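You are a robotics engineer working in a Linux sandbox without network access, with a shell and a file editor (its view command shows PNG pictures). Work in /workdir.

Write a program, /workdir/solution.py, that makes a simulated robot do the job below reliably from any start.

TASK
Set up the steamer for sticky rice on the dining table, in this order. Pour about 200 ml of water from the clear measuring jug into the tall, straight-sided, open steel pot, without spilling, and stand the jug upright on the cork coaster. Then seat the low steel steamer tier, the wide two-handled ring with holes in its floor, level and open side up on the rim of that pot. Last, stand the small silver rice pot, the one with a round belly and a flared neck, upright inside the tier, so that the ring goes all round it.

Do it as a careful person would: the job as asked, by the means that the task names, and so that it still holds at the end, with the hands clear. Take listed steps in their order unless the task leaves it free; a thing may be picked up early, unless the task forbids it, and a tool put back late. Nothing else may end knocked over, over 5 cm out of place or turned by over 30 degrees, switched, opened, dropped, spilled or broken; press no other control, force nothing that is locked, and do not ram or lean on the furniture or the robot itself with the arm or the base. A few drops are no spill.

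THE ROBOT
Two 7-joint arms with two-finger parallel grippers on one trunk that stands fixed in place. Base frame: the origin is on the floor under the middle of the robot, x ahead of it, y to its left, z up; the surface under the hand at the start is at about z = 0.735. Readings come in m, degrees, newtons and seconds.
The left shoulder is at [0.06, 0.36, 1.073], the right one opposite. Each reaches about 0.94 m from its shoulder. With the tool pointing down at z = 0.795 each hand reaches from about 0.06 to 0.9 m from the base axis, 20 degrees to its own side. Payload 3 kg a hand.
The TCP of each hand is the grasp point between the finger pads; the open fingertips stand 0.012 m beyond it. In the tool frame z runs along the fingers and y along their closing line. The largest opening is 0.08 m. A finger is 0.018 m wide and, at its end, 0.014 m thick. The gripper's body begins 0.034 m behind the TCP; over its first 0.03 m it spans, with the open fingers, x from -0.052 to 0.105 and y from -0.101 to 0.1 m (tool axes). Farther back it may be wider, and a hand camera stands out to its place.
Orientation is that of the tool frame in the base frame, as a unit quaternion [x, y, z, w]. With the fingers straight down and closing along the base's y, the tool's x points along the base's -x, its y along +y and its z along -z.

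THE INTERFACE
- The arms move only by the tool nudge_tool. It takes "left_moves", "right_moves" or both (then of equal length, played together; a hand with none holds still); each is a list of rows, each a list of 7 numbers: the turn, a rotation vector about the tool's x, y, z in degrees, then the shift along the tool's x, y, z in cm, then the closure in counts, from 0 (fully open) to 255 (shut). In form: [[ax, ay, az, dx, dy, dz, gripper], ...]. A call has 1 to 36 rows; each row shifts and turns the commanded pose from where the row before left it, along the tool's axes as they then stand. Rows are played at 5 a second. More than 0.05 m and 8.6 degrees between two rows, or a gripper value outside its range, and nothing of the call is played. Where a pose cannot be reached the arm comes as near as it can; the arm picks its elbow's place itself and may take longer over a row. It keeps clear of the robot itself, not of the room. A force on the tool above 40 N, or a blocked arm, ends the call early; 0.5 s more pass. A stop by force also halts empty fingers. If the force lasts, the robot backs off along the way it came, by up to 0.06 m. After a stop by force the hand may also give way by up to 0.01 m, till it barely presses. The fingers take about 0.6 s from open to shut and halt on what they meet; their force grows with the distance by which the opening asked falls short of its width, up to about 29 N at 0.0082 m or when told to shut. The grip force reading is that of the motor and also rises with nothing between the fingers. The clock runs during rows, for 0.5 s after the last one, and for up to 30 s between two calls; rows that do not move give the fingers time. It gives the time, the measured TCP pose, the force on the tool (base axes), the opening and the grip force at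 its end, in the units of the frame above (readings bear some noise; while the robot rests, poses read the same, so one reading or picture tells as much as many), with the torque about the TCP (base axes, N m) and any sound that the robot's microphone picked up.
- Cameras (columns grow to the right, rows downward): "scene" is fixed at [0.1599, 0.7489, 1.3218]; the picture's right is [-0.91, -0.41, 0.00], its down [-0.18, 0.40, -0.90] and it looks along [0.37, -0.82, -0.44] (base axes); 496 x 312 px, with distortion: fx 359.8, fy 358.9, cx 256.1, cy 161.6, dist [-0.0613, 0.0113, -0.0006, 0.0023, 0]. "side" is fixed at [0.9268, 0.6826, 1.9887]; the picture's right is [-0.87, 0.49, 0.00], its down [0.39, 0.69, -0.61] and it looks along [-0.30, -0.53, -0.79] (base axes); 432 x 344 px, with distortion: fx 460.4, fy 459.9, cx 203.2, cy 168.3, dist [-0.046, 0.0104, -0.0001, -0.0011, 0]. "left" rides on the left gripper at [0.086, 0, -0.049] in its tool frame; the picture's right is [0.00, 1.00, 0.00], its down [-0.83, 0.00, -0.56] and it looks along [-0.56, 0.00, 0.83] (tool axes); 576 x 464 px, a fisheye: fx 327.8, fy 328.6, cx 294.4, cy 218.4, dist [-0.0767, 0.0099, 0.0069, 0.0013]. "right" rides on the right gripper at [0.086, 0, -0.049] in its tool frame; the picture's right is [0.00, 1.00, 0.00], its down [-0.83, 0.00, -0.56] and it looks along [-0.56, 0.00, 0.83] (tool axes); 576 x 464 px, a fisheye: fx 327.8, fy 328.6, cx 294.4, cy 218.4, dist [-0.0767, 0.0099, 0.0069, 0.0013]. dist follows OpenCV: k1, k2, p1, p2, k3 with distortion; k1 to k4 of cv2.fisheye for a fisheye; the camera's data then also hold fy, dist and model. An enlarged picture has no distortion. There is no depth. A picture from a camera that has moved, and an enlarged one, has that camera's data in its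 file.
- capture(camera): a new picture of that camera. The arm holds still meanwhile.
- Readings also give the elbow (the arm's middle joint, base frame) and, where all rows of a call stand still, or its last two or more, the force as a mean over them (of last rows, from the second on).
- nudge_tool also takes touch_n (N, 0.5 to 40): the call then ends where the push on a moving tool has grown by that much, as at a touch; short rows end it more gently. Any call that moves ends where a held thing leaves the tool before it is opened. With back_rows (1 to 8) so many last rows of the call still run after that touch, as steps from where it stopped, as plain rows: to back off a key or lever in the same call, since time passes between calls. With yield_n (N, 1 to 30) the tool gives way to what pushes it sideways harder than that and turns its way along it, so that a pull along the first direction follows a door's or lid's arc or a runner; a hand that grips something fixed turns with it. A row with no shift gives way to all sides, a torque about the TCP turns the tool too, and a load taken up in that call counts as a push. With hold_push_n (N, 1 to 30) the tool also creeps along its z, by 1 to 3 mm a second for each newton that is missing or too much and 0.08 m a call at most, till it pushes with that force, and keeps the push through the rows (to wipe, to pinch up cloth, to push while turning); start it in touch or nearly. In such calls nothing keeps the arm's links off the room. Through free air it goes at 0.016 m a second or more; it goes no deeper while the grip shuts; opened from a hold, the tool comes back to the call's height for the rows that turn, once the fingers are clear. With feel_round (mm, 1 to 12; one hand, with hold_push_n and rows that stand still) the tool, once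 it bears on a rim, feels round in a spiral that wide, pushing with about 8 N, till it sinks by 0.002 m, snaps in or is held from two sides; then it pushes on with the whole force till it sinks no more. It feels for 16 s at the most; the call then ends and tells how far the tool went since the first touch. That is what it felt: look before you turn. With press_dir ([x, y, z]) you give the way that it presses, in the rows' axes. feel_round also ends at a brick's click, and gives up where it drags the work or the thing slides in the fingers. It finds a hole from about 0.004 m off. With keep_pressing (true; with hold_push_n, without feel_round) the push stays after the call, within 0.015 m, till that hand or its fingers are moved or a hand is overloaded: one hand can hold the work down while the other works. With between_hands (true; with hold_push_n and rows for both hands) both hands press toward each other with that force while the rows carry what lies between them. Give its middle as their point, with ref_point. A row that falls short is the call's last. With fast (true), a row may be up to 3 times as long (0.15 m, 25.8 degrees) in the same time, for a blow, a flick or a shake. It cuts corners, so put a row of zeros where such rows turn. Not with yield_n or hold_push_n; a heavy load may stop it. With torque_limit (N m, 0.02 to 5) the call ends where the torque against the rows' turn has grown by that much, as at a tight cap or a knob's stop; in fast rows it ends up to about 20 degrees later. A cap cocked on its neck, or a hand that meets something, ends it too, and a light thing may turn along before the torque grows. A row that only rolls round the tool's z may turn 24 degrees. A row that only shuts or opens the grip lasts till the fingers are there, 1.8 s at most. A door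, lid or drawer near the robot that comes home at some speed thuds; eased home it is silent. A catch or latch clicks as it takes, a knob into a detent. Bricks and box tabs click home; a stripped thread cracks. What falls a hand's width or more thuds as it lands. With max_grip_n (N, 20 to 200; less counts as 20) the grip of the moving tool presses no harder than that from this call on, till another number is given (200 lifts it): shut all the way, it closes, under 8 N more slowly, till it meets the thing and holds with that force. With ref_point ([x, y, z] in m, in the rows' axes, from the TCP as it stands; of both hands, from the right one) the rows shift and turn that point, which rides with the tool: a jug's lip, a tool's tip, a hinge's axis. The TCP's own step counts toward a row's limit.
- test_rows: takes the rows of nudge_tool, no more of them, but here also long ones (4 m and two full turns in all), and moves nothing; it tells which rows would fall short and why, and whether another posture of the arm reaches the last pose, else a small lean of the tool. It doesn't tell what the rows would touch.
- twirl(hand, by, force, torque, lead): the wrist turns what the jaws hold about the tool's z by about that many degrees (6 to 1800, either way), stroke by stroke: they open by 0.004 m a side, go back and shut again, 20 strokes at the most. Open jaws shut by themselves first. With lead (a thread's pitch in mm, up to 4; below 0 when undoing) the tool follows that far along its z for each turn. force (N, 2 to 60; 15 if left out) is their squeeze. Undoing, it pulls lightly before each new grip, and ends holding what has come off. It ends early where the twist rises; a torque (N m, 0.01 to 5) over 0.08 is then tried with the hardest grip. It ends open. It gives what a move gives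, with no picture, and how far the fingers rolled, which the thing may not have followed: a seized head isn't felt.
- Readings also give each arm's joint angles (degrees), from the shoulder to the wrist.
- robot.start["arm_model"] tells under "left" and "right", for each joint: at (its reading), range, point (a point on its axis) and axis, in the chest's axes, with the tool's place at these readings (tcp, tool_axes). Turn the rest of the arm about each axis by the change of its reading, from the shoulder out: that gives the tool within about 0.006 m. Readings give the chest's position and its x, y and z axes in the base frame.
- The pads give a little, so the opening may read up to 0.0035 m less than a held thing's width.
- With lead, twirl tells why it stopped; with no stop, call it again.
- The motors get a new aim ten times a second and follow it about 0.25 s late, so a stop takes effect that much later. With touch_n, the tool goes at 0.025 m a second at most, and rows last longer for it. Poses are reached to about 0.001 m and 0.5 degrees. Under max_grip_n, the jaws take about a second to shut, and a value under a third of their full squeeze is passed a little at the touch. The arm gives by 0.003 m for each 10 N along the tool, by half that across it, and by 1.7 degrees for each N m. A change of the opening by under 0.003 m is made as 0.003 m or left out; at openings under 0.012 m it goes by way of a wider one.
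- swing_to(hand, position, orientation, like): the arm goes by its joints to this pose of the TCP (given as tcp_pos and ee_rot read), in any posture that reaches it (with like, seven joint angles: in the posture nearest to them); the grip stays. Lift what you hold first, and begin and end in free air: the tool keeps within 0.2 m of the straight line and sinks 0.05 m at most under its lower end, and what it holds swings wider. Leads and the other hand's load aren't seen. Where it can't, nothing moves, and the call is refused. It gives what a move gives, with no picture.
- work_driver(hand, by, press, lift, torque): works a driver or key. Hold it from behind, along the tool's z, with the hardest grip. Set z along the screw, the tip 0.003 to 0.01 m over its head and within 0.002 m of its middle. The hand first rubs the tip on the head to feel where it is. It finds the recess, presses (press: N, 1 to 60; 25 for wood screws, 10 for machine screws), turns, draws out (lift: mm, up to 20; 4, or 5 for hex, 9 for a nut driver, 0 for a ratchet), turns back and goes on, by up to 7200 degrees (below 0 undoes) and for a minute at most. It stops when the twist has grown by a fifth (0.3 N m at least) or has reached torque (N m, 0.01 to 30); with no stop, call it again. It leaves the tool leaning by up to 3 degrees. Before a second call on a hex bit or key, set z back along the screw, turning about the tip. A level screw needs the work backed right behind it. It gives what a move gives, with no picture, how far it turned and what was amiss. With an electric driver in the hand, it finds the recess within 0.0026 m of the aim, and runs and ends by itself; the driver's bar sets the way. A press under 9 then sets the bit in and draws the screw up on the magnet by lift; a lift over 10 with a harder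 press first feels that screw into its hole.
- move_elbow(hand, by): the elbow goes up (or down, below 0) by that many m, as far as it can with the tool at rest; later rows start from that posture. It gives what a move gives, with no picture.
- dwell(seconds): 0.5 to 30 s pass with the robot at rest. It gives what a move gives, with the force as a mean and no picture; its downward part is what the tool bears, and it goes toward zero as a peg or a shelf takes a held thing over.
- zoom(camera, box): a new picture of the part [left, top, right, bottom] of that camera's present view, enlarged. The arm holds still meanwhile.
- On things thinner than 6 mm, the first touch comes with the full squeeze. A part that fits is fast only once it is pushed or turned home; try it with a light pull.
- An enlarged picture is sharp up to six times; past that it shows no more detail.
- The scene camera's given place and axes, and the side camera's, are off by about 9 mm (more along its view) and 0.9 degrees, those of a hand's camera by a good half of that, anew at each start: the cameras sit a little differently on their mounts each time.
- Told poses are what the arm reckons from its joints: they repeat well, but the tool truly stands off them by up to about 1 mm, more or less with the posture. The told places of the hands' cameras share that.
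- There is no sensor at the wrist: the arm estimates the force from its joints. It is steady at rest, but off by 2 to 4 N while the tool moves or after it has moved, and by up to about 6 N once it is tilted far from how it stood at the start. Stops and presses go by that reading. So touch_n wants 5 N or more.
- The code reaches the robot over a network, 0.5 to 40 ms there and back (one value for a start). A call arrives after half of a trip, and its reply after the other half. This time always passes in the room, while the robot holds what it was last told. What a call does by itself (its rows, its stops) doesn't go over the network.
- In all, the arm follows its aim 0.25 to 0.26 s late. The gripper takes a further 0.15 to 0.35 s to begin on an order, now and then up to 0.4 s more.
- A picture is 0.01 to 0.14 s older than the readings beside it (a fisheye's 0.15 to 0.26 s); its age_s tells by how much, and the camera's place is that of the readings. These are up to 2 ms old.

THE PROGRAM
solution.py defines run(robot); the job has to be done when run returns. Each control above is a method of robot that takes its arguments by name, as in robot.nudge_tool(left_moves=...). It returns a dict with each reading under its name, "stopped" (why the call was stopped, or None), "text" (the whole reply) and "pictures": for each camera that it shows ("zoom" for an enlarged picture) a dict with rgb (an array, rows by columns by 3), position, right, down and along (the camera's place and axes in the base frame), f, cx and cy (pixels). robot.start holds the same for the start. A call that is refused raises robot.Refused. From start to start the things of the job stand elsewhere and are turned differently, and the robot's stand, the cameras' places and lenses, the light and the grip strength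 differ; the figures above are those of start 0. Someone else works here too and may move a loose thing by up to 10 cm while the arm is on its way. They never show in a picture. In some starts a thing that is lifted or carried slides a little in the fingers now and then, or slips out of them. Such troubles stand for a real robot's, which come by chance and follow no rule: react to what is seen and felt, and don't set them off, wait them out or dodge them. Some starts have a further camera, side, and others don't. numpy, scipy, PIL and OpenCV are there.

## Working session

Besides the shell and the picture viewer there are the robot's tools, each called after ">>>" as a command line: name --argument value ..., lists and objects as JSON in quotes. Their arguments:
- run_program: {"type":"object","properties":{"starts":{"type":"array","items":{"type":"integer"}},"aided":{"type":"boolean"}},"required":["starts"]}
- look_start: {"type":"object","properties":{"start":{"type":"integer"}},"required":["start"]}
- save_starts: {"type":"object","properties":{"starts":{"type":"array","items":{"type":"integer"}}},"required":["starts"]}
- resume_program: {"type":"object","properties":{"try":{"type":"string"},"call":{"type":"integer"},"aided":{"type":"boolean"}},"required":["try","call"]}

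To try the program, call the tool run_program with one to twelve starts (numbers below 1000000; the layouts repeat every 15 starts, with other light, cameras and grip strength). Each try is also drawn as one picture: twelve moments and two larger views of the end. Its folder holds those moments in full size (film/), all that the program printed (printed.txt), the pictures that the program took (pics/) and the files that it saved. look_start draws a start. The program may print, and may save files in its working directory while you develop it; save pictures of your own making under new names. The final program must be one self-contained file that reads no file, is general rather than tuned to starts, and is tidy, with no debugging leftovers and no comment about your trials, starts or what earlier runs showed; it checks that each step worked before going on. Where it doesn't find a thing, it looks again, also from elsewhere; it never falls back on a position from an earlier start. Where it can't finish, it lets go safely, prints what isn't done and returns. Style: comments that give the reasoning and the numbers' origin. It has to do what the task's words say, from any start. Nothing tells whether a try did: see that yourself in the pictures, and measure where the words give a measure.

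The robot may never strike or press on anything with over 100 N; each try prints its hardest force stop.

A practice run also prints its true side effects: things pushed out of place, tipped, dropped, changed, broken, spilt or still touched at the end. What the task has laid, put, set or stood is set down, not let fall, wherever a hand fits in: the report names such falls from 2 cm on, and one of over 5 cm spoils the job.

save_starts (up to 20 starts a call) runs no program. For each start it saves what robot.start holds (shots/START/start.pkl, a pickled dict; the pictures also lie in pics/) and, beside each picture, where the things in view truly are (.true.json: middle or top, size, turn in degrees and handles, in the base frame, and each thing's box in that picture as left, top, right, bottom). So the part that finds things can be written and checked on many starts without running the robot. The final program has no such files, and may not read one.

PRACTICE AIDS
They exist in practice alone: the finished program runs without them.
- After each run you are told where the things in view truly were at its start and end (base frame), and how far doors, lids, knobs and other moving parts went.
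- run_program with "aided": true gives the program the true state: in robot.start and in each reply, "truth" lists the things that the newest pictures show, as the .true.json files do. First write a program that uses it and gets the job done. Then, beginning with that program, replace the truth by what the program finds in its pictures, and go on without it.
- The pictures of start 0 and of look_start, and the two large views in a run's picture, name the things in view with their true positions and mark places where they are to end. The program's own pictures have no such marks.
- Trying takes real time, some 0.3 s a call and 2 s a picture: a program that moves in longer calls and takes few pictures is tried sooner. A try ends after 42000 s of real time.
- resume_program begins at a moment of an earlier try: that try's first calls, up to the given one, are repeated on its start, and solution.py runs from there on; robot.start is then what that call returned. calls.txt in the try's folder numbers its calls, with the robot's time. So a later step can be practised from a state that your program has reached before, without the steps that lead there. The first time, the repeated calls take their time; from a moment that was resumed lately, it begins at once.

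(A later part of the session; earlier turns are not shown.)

```bash
cd /workdir && cat src/c_see.py src/c_shape.py src/c_water.py src/d_plan.py hook.py
```

```text
# ----------------------------------------------------------------------------------------------
# Pictures from the hands' cameras
# ----------------------------------------------------------------------------------------------
GRID_STEP = 0.002                               # about one pixel from the survey's height
GRID = np.dstack(np.meshgrid(np.arange(0.2, 1.05, GRID_STEP), np.arange(-0.7, 0.7, GRID_STEP), [0.0]))


def edge_field(rgb, blur, faint):
    """Per pixel, the edge's direction as a doubled-angle vector whose length levels off at 1 for
    slopes well over faint (grey levels a pixel): so a glass edge can count like the bold cloth."""
    smooth = cv2.GaussianBlur(rgb, (0, 0), 0.7)
    gx = cv2.Scharr(smooth, -1, 1, 0, scale=1 / 32)
    gy = cv2.Scharr(smooth, -1, 0, 1, scale=1 / 32)
    xx, yy, xy = (gx * gx).mean(2), (gy * gy).mean(2), (gx * gy).mean(2)
    edges = np.dstack([xx - yy, 2 * xy]) / (xx + yy + faint ** 2)[..., None]
    return cv2.GaussianBlur(edges, (0, 0), blur) if blur else edges


class View:
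    """A picture with its camera. mount is the camera's true frame within the told one."""

    def __init__(self, picture, mount=Pose((0, 0, 0))):
        self.rgb = picture["rgb"].astype(np.float32)
        axes = np.stack([picture["right"], picture["down"], picture["along"]], 1)
        self.told = Pose(picture["position"], Rotation.from_matrix(axes).as_matrix())
        self.camera = self.told @ mount
        self.focal = np.array([picture["f"], picture.get("fy", picture["f"])])
        self.middle = np.array([picture["cx"], picture["cy"]])
        self.fisheye = picture["dist"] if picture.get("model") == "fisheye" else None
        self.edges = {}

    def project(self, points):
        """Pixels of the points, and which of them the picture shows."""
        local = (points - self.camera.p) @ self.camera.R
        flat, depth = local[..., :2], local[..., 2]
        if self.fisheye is None:
            flat = flat / np.maximum(depth, 1e-3)[..., None]
        else:
            off = np.hypot(flat[..., 0], flat[..., 1]) + 1e-9
            angle = np.arctan2(off, depth)
            bent = angle * np.polyval([*self.fisheye[::-1], 1.0], angle ** 2)
            flat = flat * (bent / off)[..., None]
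        pixels = flat * self.focal + self.middle
        rows, columns = self.rgb.shape[:2]
        seen = (pixels > 2).all(-1) & (pixels < [columns - 3, rows - 3]).all(-1)
        # The gripper's body hides all beyond 30 degrees down the picture; the lens ends at 58.
        seen &= (local[..., 1] < 0.58 * depth) & (depth > 0.53 * np.linalg.norm(local, axis=-1))
        return pixels, seen

    def sample(self, image, pixels):
        """Values of an image of this picture's size at these pixels, interpolated."""
        rows, columns = image.shape[:2]
        u = np.clip(pixels[..., 0], 0, columns - 1.001)
        v = np.clip(pixels[..., 1], 0, rows - 1.001)
        i, j = v.astype(int), u.astype(int)
        a, b = (v - i)[..., None], (u - j)[..., None]
        return ((1 - a) * ((1 - b) * image[i, j] + b * image[i, j + 1])
                + a * ((1 - b) * image[i + 1, j] + b * image[i + 1, j + 1]))

    def edge_map(self, blur, faint):
        if (blur, faint) not in self.edges:     # a fit asks for the same one many times over
            self.edges = {(blur, faint): edge_field(self.rgb, blur, faint)}
        return self.edges[blur, faint]

    def plan_view(self, z):
        """The picture redrawn on the table's grid, as if all it shows lay at height z."""
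        pixels, seen = self.project(GRID + z * UP)
        return cv2.remap(self.rgb, pixels.astype(np.float32), None, cv2.INTER_LINEAR), seen

    def edge_match(self, points, tangents, blur, faint):
        """For points of a curve: 1 where an edge runs along it, -1 across it, 0 if none or unseen."""
        pixels, seen = self.project(points)
        way = self.project(points + 1e-3 * tangents)[0] - pixels
        du, dv = way[..., 0], way[..., 1]
        edges = self.sample(self.edge_map(blur, faint), pixels)
        match = (edges[..., 0] * (dv * dv - du * du) - edges[..., 1] * 2 * du * dv) / (du * du + dv * dv + 1e-12)
        return match * seen, seen

    def cloth_corners(self):
        """Where the cloth's checks meet, on the table as this view puts it."""
        colour, seen = self.plan_view(TABLE_Z)
        seen &= np.linalg.norm(GRID + TABLE_Z * UP - self.camera.p, axis=2) < 0.75   # farther off they smear
        grey = colour[..., 1] / (colour[..., 0] + 10)                    # white 0.95, red 0.2
        smooth = cv2.GaussianBlur(grey, (0, 0), 3)
        saddle = cv2.Sobel(smooth, -1, 1, 1) ** 2 - cv2.Sobel(smooth, -1, 2, 0) * cv2.Sobel(smooth, -1, 0, 2)
        peaks = (saddle == cv2.dilate(saddle, np.ones((15, 15)))) & (saddle > 2e-3)
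        peaks &= cv2.erode(seen.astype(np.uint8), np.ones((21, 21)), borderValue=0) > 0
        found = np.argwhere(peaks)[:, None, ::-1].astype(np.float32)
        if not len(found):
            return np.zeros((0, 3))
        found = cv2.cornerSubPix(grey, np.ascontiguousarray(found), (5, 5), (-1, -1),
                                 (cv2.TERM_CRITERIA_COUNT, 10, 0))[:, 0]
        # A true crossing looks the same when turned half round; the edge of a thing doesn't.
        patches = [cv2.getRectSubPix(grey, (15, 15), tuple(map(float, c))) for c in found]
        true = [np.corrcoef(p.ravel(), p[::-1, ::-1].ravel())[0, 1] > 0.95 for p in patches]
        return GRID[0, 0] + TABLE_Z * UP + GRID_STEP * np.pad(found[true], ((0, 0), (0, 1)))


def calibrate(views):
    """Find how each hand's camera really sits (off by some 5 mm and 0.5 degrees): the mounts
    under which all views agree on where the cloth's corners are. views: (hand, View) pairs."""
    corners = [view.cloth_corners() for _, view in views]
    which = np.concatenate([[k] * len(c) for k, c in enumerate(corners)]).astype(int)
    rays = [(c - view.told.p) @ view.told.R for c, (_, view) in zip(corners, views)]

    def mounts(x):
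        return {hand: Pose(0.005 * m[:3], turn(0.5 * m[3:])) for hand, m in zip(HANDS, x.reshape(2, 6))}

    def on_table(x):
        mount, places = mounts(x), []
        for ray, (hand, view) in zip(rays, views):
            camera = view.told @ mount[hand]
            way = ray @ camera.R.T
            places.append(camera.p[:2] + way[:, :2] * (TABLE_Z - camera.p[2]) / way[:, 2:])
        return np.vstack(places)

    def errors(x, i, j):
        places = on_table(x)
        return np.concatenate([(places[i] - places[j]).ravel() / 0.001, x])

    x = np.zeros(12)
    for gate in (0.025, 0.005):                 # first under half a check, then tight
        places = on_table(x)
        close = np.linalg.norm(places[:, None] - places, axis=2) < gate
        i, j = np.nonzero(close & (which[:, None] < which))
        x = least_squares(errors, x, args=(i, j), loss="soft_l1").x
    return mounts(x)


# ----------------------------------------------------------------------------------------------
# Finding the things: their known outlines are laid over the pictures' edges
# ----------------------------------------------------------------------------------------------
AROUND = np.arange(0.0, 360.0, 4.0)
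FAINT = {JUG: 2.5, POT: 10.0, TIER: 6.0, RICE: 8.0, COASTER: 6.0}    # slope of each one's usual edge


def circle(radius, z=0.0):
    return radius * heading(AROUND) + z * UP, heading(AROUND + 90.0)


def body_edges(kind, eye):
    """Points and tangents, in the thing's frame, of the edges that a camera at eye sees."""
    parts = [circle(radius) for radius in kind.rim]
    if kind.neck:
        parts.append(circle(kind.neck[0], -kind.neck[1]))
    if kind.foot:
        points, tangents = circle(kind.foot, -kind.height)
        facing = ((eye - points) * heading(AROUND)).sum(1) > 0
        parts.append((points[facing], tangents[facing]))
    if kind is JUG and np.hypot(*eye[:2]) > 1.5 * kind.radius:
        # Glass shows best where it is seen edge on: along the two lines of its tapering silhouette.
        taper = (kind.radius - kind.foot) / kind.height
        depth = kind.height * np.linspace(0.05, 0.95, 20)
        radius = kind.radius - taper * depth
        grazing = (radius + taper * (eye[2] + depth)) / np.hypot(*eye[:2])
        spread = np.degrees(np.arccos(np.clip(grazing, -1, 1)))
        for sign in (-1, 1):
            points = radius[:, None] * heading(azimuth(eye) + sign * spread) - depth[:, None] * UP
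            parts.append((points, np.tile(UP, (len(points), 1))))
    return np.vstack([p for p, _ in parts]), np.vstack([t for _, t in parts])


def handle_edges(kind, eye):
    """The same for the two sides of each 9 mm bar of its handles."""
    points = np.vstack(kind.bars)
    tangents = np.vstack([np.tile(bar[-1] - bar[0], (len(bar), 1)) for bar in kind.bars])
    across = np.cross(tangents, points - eye)
    across *= 0.0045 / np.linalg.norm(across, axis=1, keepdims=True)
    tangents /= np.linalg.norm(tangents, axis=1, keepdims=True)
    return np.vstack([points + across, points - across]), np.vstack([tangents, tangents])


def agreement(kind, pose, views, edges=body_edges, blur=0.0):
    """How well the pictures bear out the thing at this pose: about 0 by chance, 1 at best."""
    total, count = 0.0, 0.0
    for view in views:
        points, tangents = edges(kind, pose.inverse().apply(view.camera.p))
        match, seen = view.edge_match(pose.apply(points), tangents @ pose.R.T, blur, FAINT[kind])
        total += match.sum()
        count += max(seen.sum(), 0.4 * len(seen))       # a glimpse of a short arc proves little
    return total / count


def best_fit(score, size, grids):
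    """The offsets (mm or degrees) that maximise score(offsets, blur): the best on each grid in turn,
    in blurred pictures, then refined in ever sharper ones. A grid gives values for some offsets."""
    x = np.zeros(size)
    for grid in grids:
        tries = np.tile(x, (np.prod([len(values) for values in grid.values()]), 1))
        tries[:, list(grid)] = list(itertools.product(*grid.values()))
        x = max(tries, key=lambda y: score(y, 3.0))
    for blur, step in ((3.0, 2.0), (1.2, 1.0), (0.0, 0.5)):
        simplex = x + step * np.vstack([np.zeros(size), np.eye(size)])
        x = minimize(lambda y: -score(y, blur), x, method="Nelder-Mead",
                     options={"initial_simplex": simplex, "xatol": 0.1, "fatol": 2e-3}).x
    return x


def fit_standing(kind, pose, views):
    """Slide an upright thing's outline onto the pictures. Returns its pose and the agreement."""
    def place(x):
        return pose.moved([0.001 * x[0], 0.001 * x[1], 0])
    near = range(-6, 7, 3)
    fitted = place(best_fit(lambda x, blur: agreement(kind, place(x), views, blur=blur), 2, [{0: near, 1: near}]))
    return fitted, agreement(kind, fitted, views)


def fit_held(kind, pose, tool, views):
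    """The same for a thing in the fingers. About the tool's x, y and z it may sag, swing and be
    squared by the pads, and it may slide down; sideways it has only the play of the cameras' errors."""
    def place(x):
        hinge = turn(tool.R @ x[:3])
        return Pose(tool.p + hinge @ (pose.p - tool.p) + tool.R @ x[3:] / 1000, hinge @ pose.R)

    def score(x, blur):
        return agreement(kind, place(x), views, blur=blur) - 0.003 * (x[3] ** 2 + x[4] ** 2)
    angles, slides = range(-12, 13, 2), range(-3, 28, 3)
    grids = [{0: angles[4:-4], 2: angles, 5: slides}, {1: angles, 5: slides}, {0: angles, 2: angles}]
    fitted = place(best_fit(score, 6, grids))
    return fitted, agreement(kind, fitted, views)


def fit_handles(kind, pose, views):
    """The upright pose turned so that its handles lie where the pictures show them."""
    if not kind.handles:
        return pose
    turned = [upright(pose.p, yaw) for yaw in np.arange(0.0, 360.0 / kind.handles, 2.0)]
    return max(turned, key=lambda candidate: agreement(kind, candidate, views, handle_edges, 0.7))


def ring_map(kind, views, z, radius):
    """For each place on the grid: how well a level ring about it, at height z, follows the
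    pictures' edges, times the share of its inside that has the thing's colour."""
    n = int(radius / GRID_STEP) + 3
    u, v = np.meshgrid(np.arange(-n, n + 1), np.arange(-n, n + 1))
    off = np.hypot(u, v) - radius / GRID_STEP
    ring, disc, twice = np.exp(-off ** 2), 1.0 * (off < -2), 2 * np.arctan2(v, u)
    edges = coloured = shown = 0
    for view in views:
        colour, seen = view.plan_view(z)
        red, green, blue = np.moveaxis(colour, 2, 0)
        if kind is COASTER:                     # cork is near (190, 150, 85)
            right = (green > 0.55 * red) & (green - blue > 0.12 * red)
        else:                                   # steel and water are pale; the red checks' share is 0.25
            right = np.minimum(green, blue) > 0.5 * red
        edges = edges + edge_field(colour, 0, FAINT[kind]) * seen[..., None]
        coloured, shown = coloured + (right & seen), shown + seen

    def mean(image, kernel, weight=1.0):
        return cv2.filter2D(image.astype(np.float32), -1, weight * kernel / kernel.sum())
    follows = mean(edges[..., 0], ring, np.cos(twice)) + mean(edges[..., 1], ring, np.sin(twice))
    share = mean(coloured, disc) / (mean(shown, disc) + 1e-3)
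    return follows / (mean(shown, ring) + 0.25 * len(views)) * share ** 2


def search(kind, views, others, near=None, base=TABLE_Z):
    """The best place for a thing that stands at height base: anywhere that the others leave free,
    or within 14 cm of near (things get moved by up to 10). Returns its pose and the agreement."""
    scores = ring_map(kind, views, base + kind.height, kind.rim[0] - 0.001)
    if kind is JUG:                             # the water's edge is plainer than the rim
        levels = np.arange(0.02, 0.09, 0.007)
        scores += np.max([ring_map(kind, views, base + level, 0.0385) for level in levels], 0)
    for other, pose in others.items():
        if base == TABLE_Z and other is not kind and COASTER not in (kind, other):
            scores[np.linalg.norm(GRID[..., :2] - pose.p[:2], axis=2) < 0.9 * (other.radius + kind.radius)] = -1
    if near is not None:
        scores[np.linalg.norm(GRID[..., :2] - near[:2], axis=2) > 0.14] = -1
    place = GRID[np.unravel_index(scores.argmax(), scores.shape)]
    return fit_standing(kind, standing(kind, place, base=base), views)


# ----------------------------------------------------------------------------------------------
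# The water
# ----------------------------------------------------------------------------------------------
WANTED_ML = 200.0
MARGIN_ML = 25.0                                # a millimetre of level is 5 ml, and two are read
JUG_DEPTH = 0.106                               # inside; the radius grows from 36.6 to 40.5 mm


def inner_radius(level):
    return 0.0366 + (0.0405 - 0.0366) * level / JUG_DEPTH


def ml_at(level):
    """Volume of the cone's frustum up to this level."""
    low, high = inner_radius(0.0), inner_radius(level)
    return 1e6 * np.pi * level * (low * low + low * high + high * high) / 3


def ml_kept(tilt):
    """What the jug can hold at this tilt: thin slices, each cut off by the level of the lip."""
    level = (np.arange(200) + 0.5) * JUG_DEPTH / 200
    radius = inner_radius(level)
    edge = inner_radius(JUG_DEPTH) - (JUG_DEPTH - level) / np.tan(np.radians(tilt))
    half = np.arccos(np.clip(edge / radius, -1, 1))
    return 1e6 * JUG_DEPTH * np.mean(radius ** 2 * (half - np.sin(2 * half) / 2))


def tilt_keeping(ml):
    return brentq(lambda tilt: ml_kept(tilt) - np.clip(ml, 1.0, 480.0), 1.0, 92.0)


def water_in(jug, views):
    """Millilitres in the jug, from the level ring where the water meets the glass, and how well
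    the pictures show that ring."""
    def shown(level):
        points, tangents = circle(inner_radius(level))
        middle = jug.apply((level - JUG_DEPTH) * UP)
        return np.mean([view.edge_match(points + middle, tangents, 0.7, FAINT[JUG])[0] for view in views])
    level = max(np.arange(0.005, 0.098, 0.00025), key=shown)
    return ml_at(level), shown(level)


# ----------------------------------------------------------------------------------------------
# Planning. All three things are taken by a pinch of the wall just under the rim: they are too wide
# for the jaws, and the jug's thin handle would let it swing.
# ----------------------------------------------------------------------------------------------
GOES_ON = {JUG: COASTER, TIER: POT, RICE: TIER}
TIER_FLOOR = 0.004                              # thickness
CARRY_GAP = 0.03                                # between a carried thing's foot and the highest rim
LIP_AHEAD = 0.03                                # of the pot's middle: the stream runs back under the jug


def seat(kind, things, yaw=0.0):
    """The pose in which the thing is to end."""
    under = things[GOES_ON[kind]]
    base = under.p[2] - (TIER.height - TIER_FLOOR if kind is RICE else 0.0)
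    return standing(kind, under.p, yaw, base)


def carry_height(kind, things):
    """Height of the thing's top at which it passes over all the others."""
    return max(pose.p[2] for other, pose in things.items() if other is not kind) + CARRY_GAP + kind.height


def ease(arm, kind, pose, tool, things):
    """How comfortably the hand holds the thing at this pose and can lift it to the carrying height:
    1 with 3 cm of room, 4 cm of reach and 50 degrees of wrist to spare, under 0 if it can't."""
    beside = {other: place for other, place in things.items()
              if other is not kind and np.linalg.norm((place.p - pose.p)[:2]) > 0.06}
    room = clearance(tool.apply(np.vstack([HAND_POINTS, FINGER_POINTS])), beside)
    lifts = np.linspace(0, carry_height(kind, things) - pose.p[2], 4)
    reach = min(arm.spare_reach(tool.moved(lift * UP)) for lift in lifts)
    return min(1.0, (room - 0.003) / 0.03, reach / 0.04, (155.0 - arm.twist(tool)) / 50.0)


def plan_pinches(arm, kind, things):
    """The pinches of the thing where it stands, the best first: (ease, tool pose) each."""
    pose, options = things[kind], []
    # With its middle on this side of the hand, the jug pours away from the arm and the others
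    # reach the pot with the pinch toward the shoulder, both with the wrist near mid range.
    side = -SIDE[arm.hand] if kind is JUG else SIDE[arm.hand]
    toward_shoulder = azimuth(SHOULDER[arm.hand] - pose.p)
    for where in np.arange(0.0, 360.0, 5.0):
        from_handle = wrap(where - pose.yaw())
        if kind is JUG:     # the lip lies opposite the pinch, and the handle must stay out of the stream
            allowed, liked = 40 <= abs(from_handle) <= 115, from_handle * side < 0      # and out of the view
        else:               # the near side saves reach and lies away from the table's clutter
            allowed = not kind.handles or 35 <= abs(from_handle) <= 145
            liked = np.cos(np.radians(where - toward_shoulder))
        if allowed:
            tool = pinch(kind, pose, where, side)
            value = ease(arm, kind, pose, tool, things)
            options.append((value + 0.2 * liked - 0.0005 * arm.twist(tool), value, tool))
    return [option[1:] for option in sorted(options, key=lambda option: -option[0])]


def plan_seat(arm, kind, in_hand, things, yaw_now):
    """The best turn of the held thing on its seat: (ease, the thing's pose)."""
    options = []
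    for change in np.arange(-180.0, 180.0, 10.0):
        pose = seat(kind, things, yaw_now + change)
        value = ease(arm, kind, pose, pose @ in_hand.inverse(), things)
        if kind is JUG:     # its handle needs room too
            others = {other: place for other, place in things.items() if other not in (JUG, COASTER)}
            value = min(value, clearance(pose.apply(np.vstack(JUG.bars)), others) / 0.05)
        options.append((value - 0.001 * abs(change), value, pose))
    return max(options, key=lambda option: option[0])[1:]


def pouring_pose(in_hand, pot, yaw, tilt):
    """The tool pose that tips the held jug straight away from the pinch, its lip over the pot and as
    low as it can be with 12 mm between the pot's rim and the jug or the hand: a short fall stays
    together. yaw is the tool's before it tips."""
    away = np.array([0.0, np.sign(in_hand.p[1]), 0.0])
    way = tool_pose(pot.p, yaw).R @ away
    tool = tool_pose(pot.p + LIP_AHEAD * way, yaw, tilt * np.cross(UP, way))
    tool = tool.moved(-tool.R @ (in_hand.p + JUG.radius * away))
    points = tool.apply(np.vstack([HAND_POINTS, in_hand.apply(JUG.points)])) - pot.p
    # Within 12 mm of the rim's circle a point needs the full gap, and ever less farther off.
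    off = np.abs(np.hypot(points[:, 0], points[:, 1]) - np.mean(POT.rim))
    lift = np.max(0.012 - points[:, 2] - 2.0 * np.maximum(off - 0.012, 0))
    return tool.moved(max(lift, 0.0) * UP)




# ===== development hooks =====
import pickle,time as _time
LOG=[]; NAMES={JUG:'measuring jug',POT:'steamer pot',TIER:'steamer tier',RICE:'sticky rice pot',COASTER:'cork coaster'}
STATE={'t':0,'truth':{},'n':0}
np.set_printoptions(precision=1,suppress=True,linewidth=200)
T0=_time.time()
class Abort(Exception): pass
def say(*a): STATE['log'].write('[%.0f #%d r%.0f] '%(STATE['t'],STATE['n'],_time.time()-T0)+' '.join(map(str,a))+'\n'); STATE['log'].flush()
class Spy:
    def __init__(s,r): s.r=r; s.start=r.start; s.Refused=r.Refused
    def __getattr__(s,name):
        f=getattr(s.r,name)
        def g(**k):
            if _time.time()-T0>GUARD: raise Abort('real time guard')
            r0=_time.time(); t0=STATE['t']; out=f(**k); STATE['n']+=1; STATE['t']=out.get('t',STATE['t'])
            STATE['calls'].write('%d %s %s t=%.1f dt=%.1f real=%.1f\n'%(STATE['n'],name,list(k)[0],STATE['t'],STATE['t']-t0,_time.time()-r0)); STATE['calls'].flush()
            for t in out.get('truth') or []: STATE['truth'][t['name']]=t
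            if out.get('stopped'): say('STOP',out['stopped'][:200], {q:out[q] for q in out if q.endswith(('opening','wrist_force'))})
            if name=='test_rows' and 'would fall short' in out['text']: say('TEST',out['text'][:300])
            for key in out:
                if 'sound' in key and out[key]: say('SOUND',out[key])
            return out
        return g
_vi=View.__init__
def _v(s,picture,mount=Pose((0,0,0))):
    _vi(s,picture,mount); s.src=({k:v for k,v in picture.items()},(mount.p,mount.R))
View.__init__=_v
def err(kind,pose):
    t=STATE['truth'].get(NAMES[kind])
    if not t: return ''
    c=pose.apply(np.array([0.022 if kind is JUG else 0,0,-kind.height/2]))
    return 'err %s yaw %+.0f tilt %s/%.1f'%(1000*(c-np.array(t['centre'])),wrap((pose.yaw()-t['yaw'])*kind.handles)/max(kind.handles,1),t.get('tilt'),pose.tilt())
def rec(tag,kind,views,**k):
    LOG.append(dict(tag=tag,kind=kind.name,views=[v.src for v in views] if len(views)<3 else None,truth=dict(STATE['truth']),t=STATE['t'],things={q.name:(p.p,p.R) for q,p in STATE['job'].things.items()},**{a:((b.p,b.R) if isinstance(b,Pose) else b) for a,b in k.items()}))
_fs=fit_standing
def fit_standing(kind,pose,views):
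    p,a=_fs(kind,pose,views); say('  stand',kind.name,'L%d'%len(LOG),'%.4f %.4f %.3f'%tuple(p.p),'d%.1f'%(1000*apart(p,pose)),'a%.2f'%a,[round(float(agreement(kind,p,[v])),2) for v in views] if len(views)<3 else '',err(kind,p)); rec('stand',kind,views,start=pose,pose=p,a=a); return p,a
_fh=fit_held
def fit_held(kind,pose,tool,views):
    p,a=_fh(kind,pose,tool,views); ih=tool.inverse()@p; ax=-ih.R[:,2]
    wall=ih.inverse().p
    say('  held',kind.name,'L%d'%len(LOG),'a%.2f'%a,[round(float(agreement(kind,p,[v])),2) for v in views],'axis',np.degrees(np.arcsin(ax[:2])),'r %.1f depth %.1f x %.1f'%(1000*np.hypot(*wall[:2]),-1000*wall[2],1000*ih.p[0]),'open',STATE['job'].arm.read('opening'),err(kind,p)); rec('held',kind,views,start=pose,pose=p,tool=tool,a=a); return p,a
_wi=water_in
def water_in(jug,views):
    r=_wi(jug,views); say('  water','L%d'%len(LOG),'%.0f ml a%.2f'%r,['%.0f %.2f'%_wi(jug,[v]) for v in views]); rec('water',JUG,views,pose=jug,ml=r[0]); return r
_fha=fit_handles
def fit_handles(kind,pose,views):
    p=_fha(kind,pose,views)
    if kind.handles: say('  handles',kind.name,'%.0f'%p.yaw(),err(kind,p)); rec('handles',kind,views,pose=p)
    return p
def _trace(name):
    f=getattr(Job,name)
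    def g(s,*a,**k):
        say(name,*[x.name if isinstance(x,Kind) else round(x) if isinstance(x,float) else '' for x in a],s.arm.hand if s.arm else '', 'z %.4f'%s.load().p[2] if name=='release' and s.held else '')
        try: return f(s,*a,**k)
        except Failure as e: say('FAIL in',name,e); raise
    setattr(Job,name,g)
for _n in ('take','put','tip','recover','is_seated','release','set_down'): _trace(_n)
_ji=Job.__init__
def _j(s,r): _ji(s,r); STATE['job']=s
Job.__init__=_j
_run=run
def run(robot):
    STATE['log']=open('log.txt','w'); STATE['calls']=open('timing.txt','w'); say('begin',_time.strftime('%H:%M:%S'))
    for t in robot.start.get('truth') or []: STATE['truth'][t['name']]=t
    try: _run(Spy(robot))
    except Abort as e: print('dev abort:',e)
    finally:
        import resource; say('end',resource.getrusage(0).ru_maxrss//1024,'MB'); pickle.dump(LOG,open('log.pkl','wb'))
if MODE=='dry':
    def _pour(s): s.first_ml=s.measure()
    Job.pour=_pour
if MODE=='pouronly':
    _p=Job.pour
    def _pour(s):
        _p(s); raise Abort('poured %.0f of %.0f'%(s.poured_ml,s.first_ml))
    Job.pour=_pour
```

```bash
cd /workdir && cat show.py dev.py t11.py t12.py; ls runs; ls runs/022*; nproc; free -g
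```

```text
from dev import *
KINDS={k.name:k for k in NAMES}
def load_log(run): return pickle.load(open(f'/workdir/runs/{run}/log.pkl','rb'))
def views_of(e): return [View(p,Pose(*m)) for p,m in e['views']]
def draw(v,kind,pose,col=(0,255,0),im=None):
    im=v.rgb.astype(np.uint8).copy() if im is None else im
    pts,_=body_edges(kind,pose.inverse().apply(v.camera.p))
    px,seen=v.project(pose.apply(pts))
    for (u,w),s in list(zip(px,seen))[::2]:
        if s: cv2.circle(im,(int(round(u*16)),int(round(w*16))),12,col,-1,cv2.LINE_AA,4)
    return im
def sheet(ims,cols,out='v/m.png',H=480):
    ims=[cv2.resize(i,None,fx=H/i.shape[0],fy=H/i.shape[0],interpolation=cv2.INTER_AREA) for i in ims]
    w=max(i.shape[1] for i in ims); rows=(len(ims)+cols-1)//cols; M=np.zeros((rows*H,cols*w,3),np.uint8)
    for k,i in enumerate(ims): M[k//cols*H:k//cols*H+H,k%cols*w:k%cols*w+i.shape[1]]=i
    cv2.imwrite(out,M[:,:,::-1])
if __name__=='__main__':
    L=load_log(sys.argv[1]); ims=[]
    for i in map(int,sys.argv[2:]):
        e=L[i]
        for v in views_of(e):
            im=draw(v,KINDS[e['kind']],Pose(*e['pose']))
            if e['tag']=='water':
                lv=brentq(lambda l:ml_at(l)-e['ml'],0,.2); px,seen=v.project(circle(inner_radius(lv))[0]+Pose(*e['pose']).apply((lv-JUG_DEPTH)*UP))
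                for u,w in px[::3]: cv2.circle(im,(int(u*16),int(w*16)),14,(0,0,255),-1,cv2.LINE_AA,4)
            cv2.putText(im,'L%d %s %s'%(i,e['tag'],e['kind']),(5,18),0,0.6,(255,255,0),2); ims.append(im)
    print([i.shape for i in ims][:2]); sheet(ims,4 if len(ims)>4 else 2,H=440 if len(ims)>4 else 600)
import pickle,glob,time,sys
exec(''.join(open(f).read() for f in sorted(glob.glob('/workdir/src/[abc]_*.py'))))
NAMES={JUG:'measuring jug',POT:'steamer pot',TIER:'steamer tier',RICE:'sticky rice pot',COASTER:'cork coaster'}
def world(th):
    return {k:standing(k,np.array(th[n]['centre'])-(0.022*heading(th[n]['yaw']) if k is JUG else 0),th[n]['yaw']) for k,n in NAMES.items()}
def datasets():
    for f in sorted(glob.glob('/workdir/runs/00[89]_*/data.pkl')):
        yield f.split('/')[-2],pickle.load(open(f,'rb'))
np.set_printoptions(precision=1,suppress=True,linewidth=200)
from show import *
import sys
def err(kind,pose,truth):
    t=truth[NAMES[kind]]; c=pose.apply(np.array([0,0,-kind.height/2]))
    tc=np.array(t['centre'])-(0.022*heading(t['yaw']) if kind is JUG else 0)
    return 1000*(c-tc)
res={}
for run in sorted(glob.glob('runs/014_start*')):
    L=load_log(run.split('/')[1])
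    for i,e in enumerate(L):
        if e['tag']!='held': continue
        k=KINDS[e['kind']]; V=views_of(e); tool=Pose(*e['tool']); st=Pose(*e['start'])
        row=[]
        for up in (0,0.017):       # also as if the thing had slid 17 mm unnoticed
            t0=time.time(); p,a=fit_held(k,st.moved(-up*tool.R[:,2]) if i!=44 or '34' not in run else st,tool,V); row+= [np.linalg.norm(err(k,p,e['truth'])),a,time.time()-t0]
        old=np.linalg.norm(err(k,Pose(*e['pose']),e['truth']))
        res.setdefault(k.name,[]).append([old,*row])
        if max(row[0],row[3])>7: print(run,i,k.name,'old %.1f'%old,np.round(row,2).tolist())
for k,r in res.items(): r=np.array(r); print(k,len(r),'mean',np.round(r.mean(0),2).tolist(),'max',np.round(r.max(0),2).tolist())
from show import *
S=[]
for run in sorted(glob.glob('runs/014_start*')):
    for e in load_log(run.split('/')[1]):
        if e['kind']=='rice pot' and e['tag']=='stand' and e['views'] and e['a']>0.4:
            for v in views_of(e): S.append((v,fit_standing(RICE,Pose(*e['pose']),[v])[0]))
print(len(S))
rs=np.arange(0.040,0.0501,0.001); print('      ',1000*rs)
for d in np.arange(0.034,0.0481,0.002):
    row=[]
    for r in rs:
        m=[]
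        for v,P in S:
            p,t=circle(r,-d); a,s=v.edge_match(P.apply(p),t,0.0,8.0); m.append(a.sum()/max(s.sum(),30))
        row.append(100*np.mean(m))
    print('%.3f'%d,np.round(row))
002_start0
003_start8
004_start0
005_start0
005_start11
005_start4
005_start8
005_start9
006_start9
007_start0
007_start9
008_start16
008_start18
008_start20
009_start17
009_start21
009_start22
009_start25
009_start26
009_start28
009_start29
010_start0
011_start1
011_start10
011_start2
011_start22
011_start5
011_start7
011_start9
012_start1
013_start11
013_start12
013_start13
013_start2
013_start3
013_start4
013_start6
013_start7
014_start30
014_start31
014_start32
014_start33
014_start34
014_start35
014_start36
014_start37
014_start38
014_start39
014_start40
014_start41
015_start33
016_start33
017_start33
018_start1
018_start32
018_start33
018_start34
018_start36
018_start38
018_start42
018_start43
018_start44
018_start45
018_start46
018_start47
019_start33
020_start36
021_start1
021_start32
021_start33
021_start34
021_start36
021_start38
021_start48
021_start49
021_start50
021_start51
021_start52
021_start53
022_start33
022_start36
022_start55
022_start56
022_start57
022_start58
022_start59
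022_start61
022_start62
022_start64
022_start65
022_start67
runs/022_start33:
calls.txt
film
film.png
log.pkl
log.txt
pics
printed.txt
solution.py
timing.txt

runs/022_start36:
calls.txt
film
film.png
log.pkl
log.txt
pics
printed.txt
solution.py
timing.txt

runs/022_start55:
calls.txt
film
film.png
log.pkl
log.txt
pics
printed.txt
solution.py
timing.txt

runs/022_start56:
calls.txt
film
film.png
log.pkl
log.txt
pics
printed.txt
solution.py
timing.txt

runs/022_start57:
calls.txt
film
film.png
log.pkl
log.txt
pics
printed.txt
solution.py
timing.txt

runs/022_start58:
calls.txt
film
film.png
log.pkl
log.txt
pics
printed.txt
solution.py
timing.txt

runs/022_start59:
calls.txt
film
film.png
log.pkl
log.txt
pics
printed.txt
solution.py
timing.txt

runs/022_start61:
calls.txt
film
film.png
log.pkl
log.txt
pics
printed.txt
solution.py
timing.txt

runs/022_start62:
calls.txt
film
film.png
log.pkl
log.txt
pics
printed.txt
solution.py
timing.txt

runs/022_start64:
calls.txt
film
film.png
log.pkl
log.txt
pics
printed.txt
solution.py
timing.txt

runs/022_start65:
calls.txt
film
film.png
log.pkl
log.txt
pics
printed.txt
solution.py
timing.txt

runs/022_start67:
calls.txt
film
film.png
log.pkl
log.txt
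pics
printed.txt
solution.py
timing.txt
2
               total        used        free      shared  buff/cache   available
Mem:               3           0           3           0           0           3
Swap:              0           0           0
```

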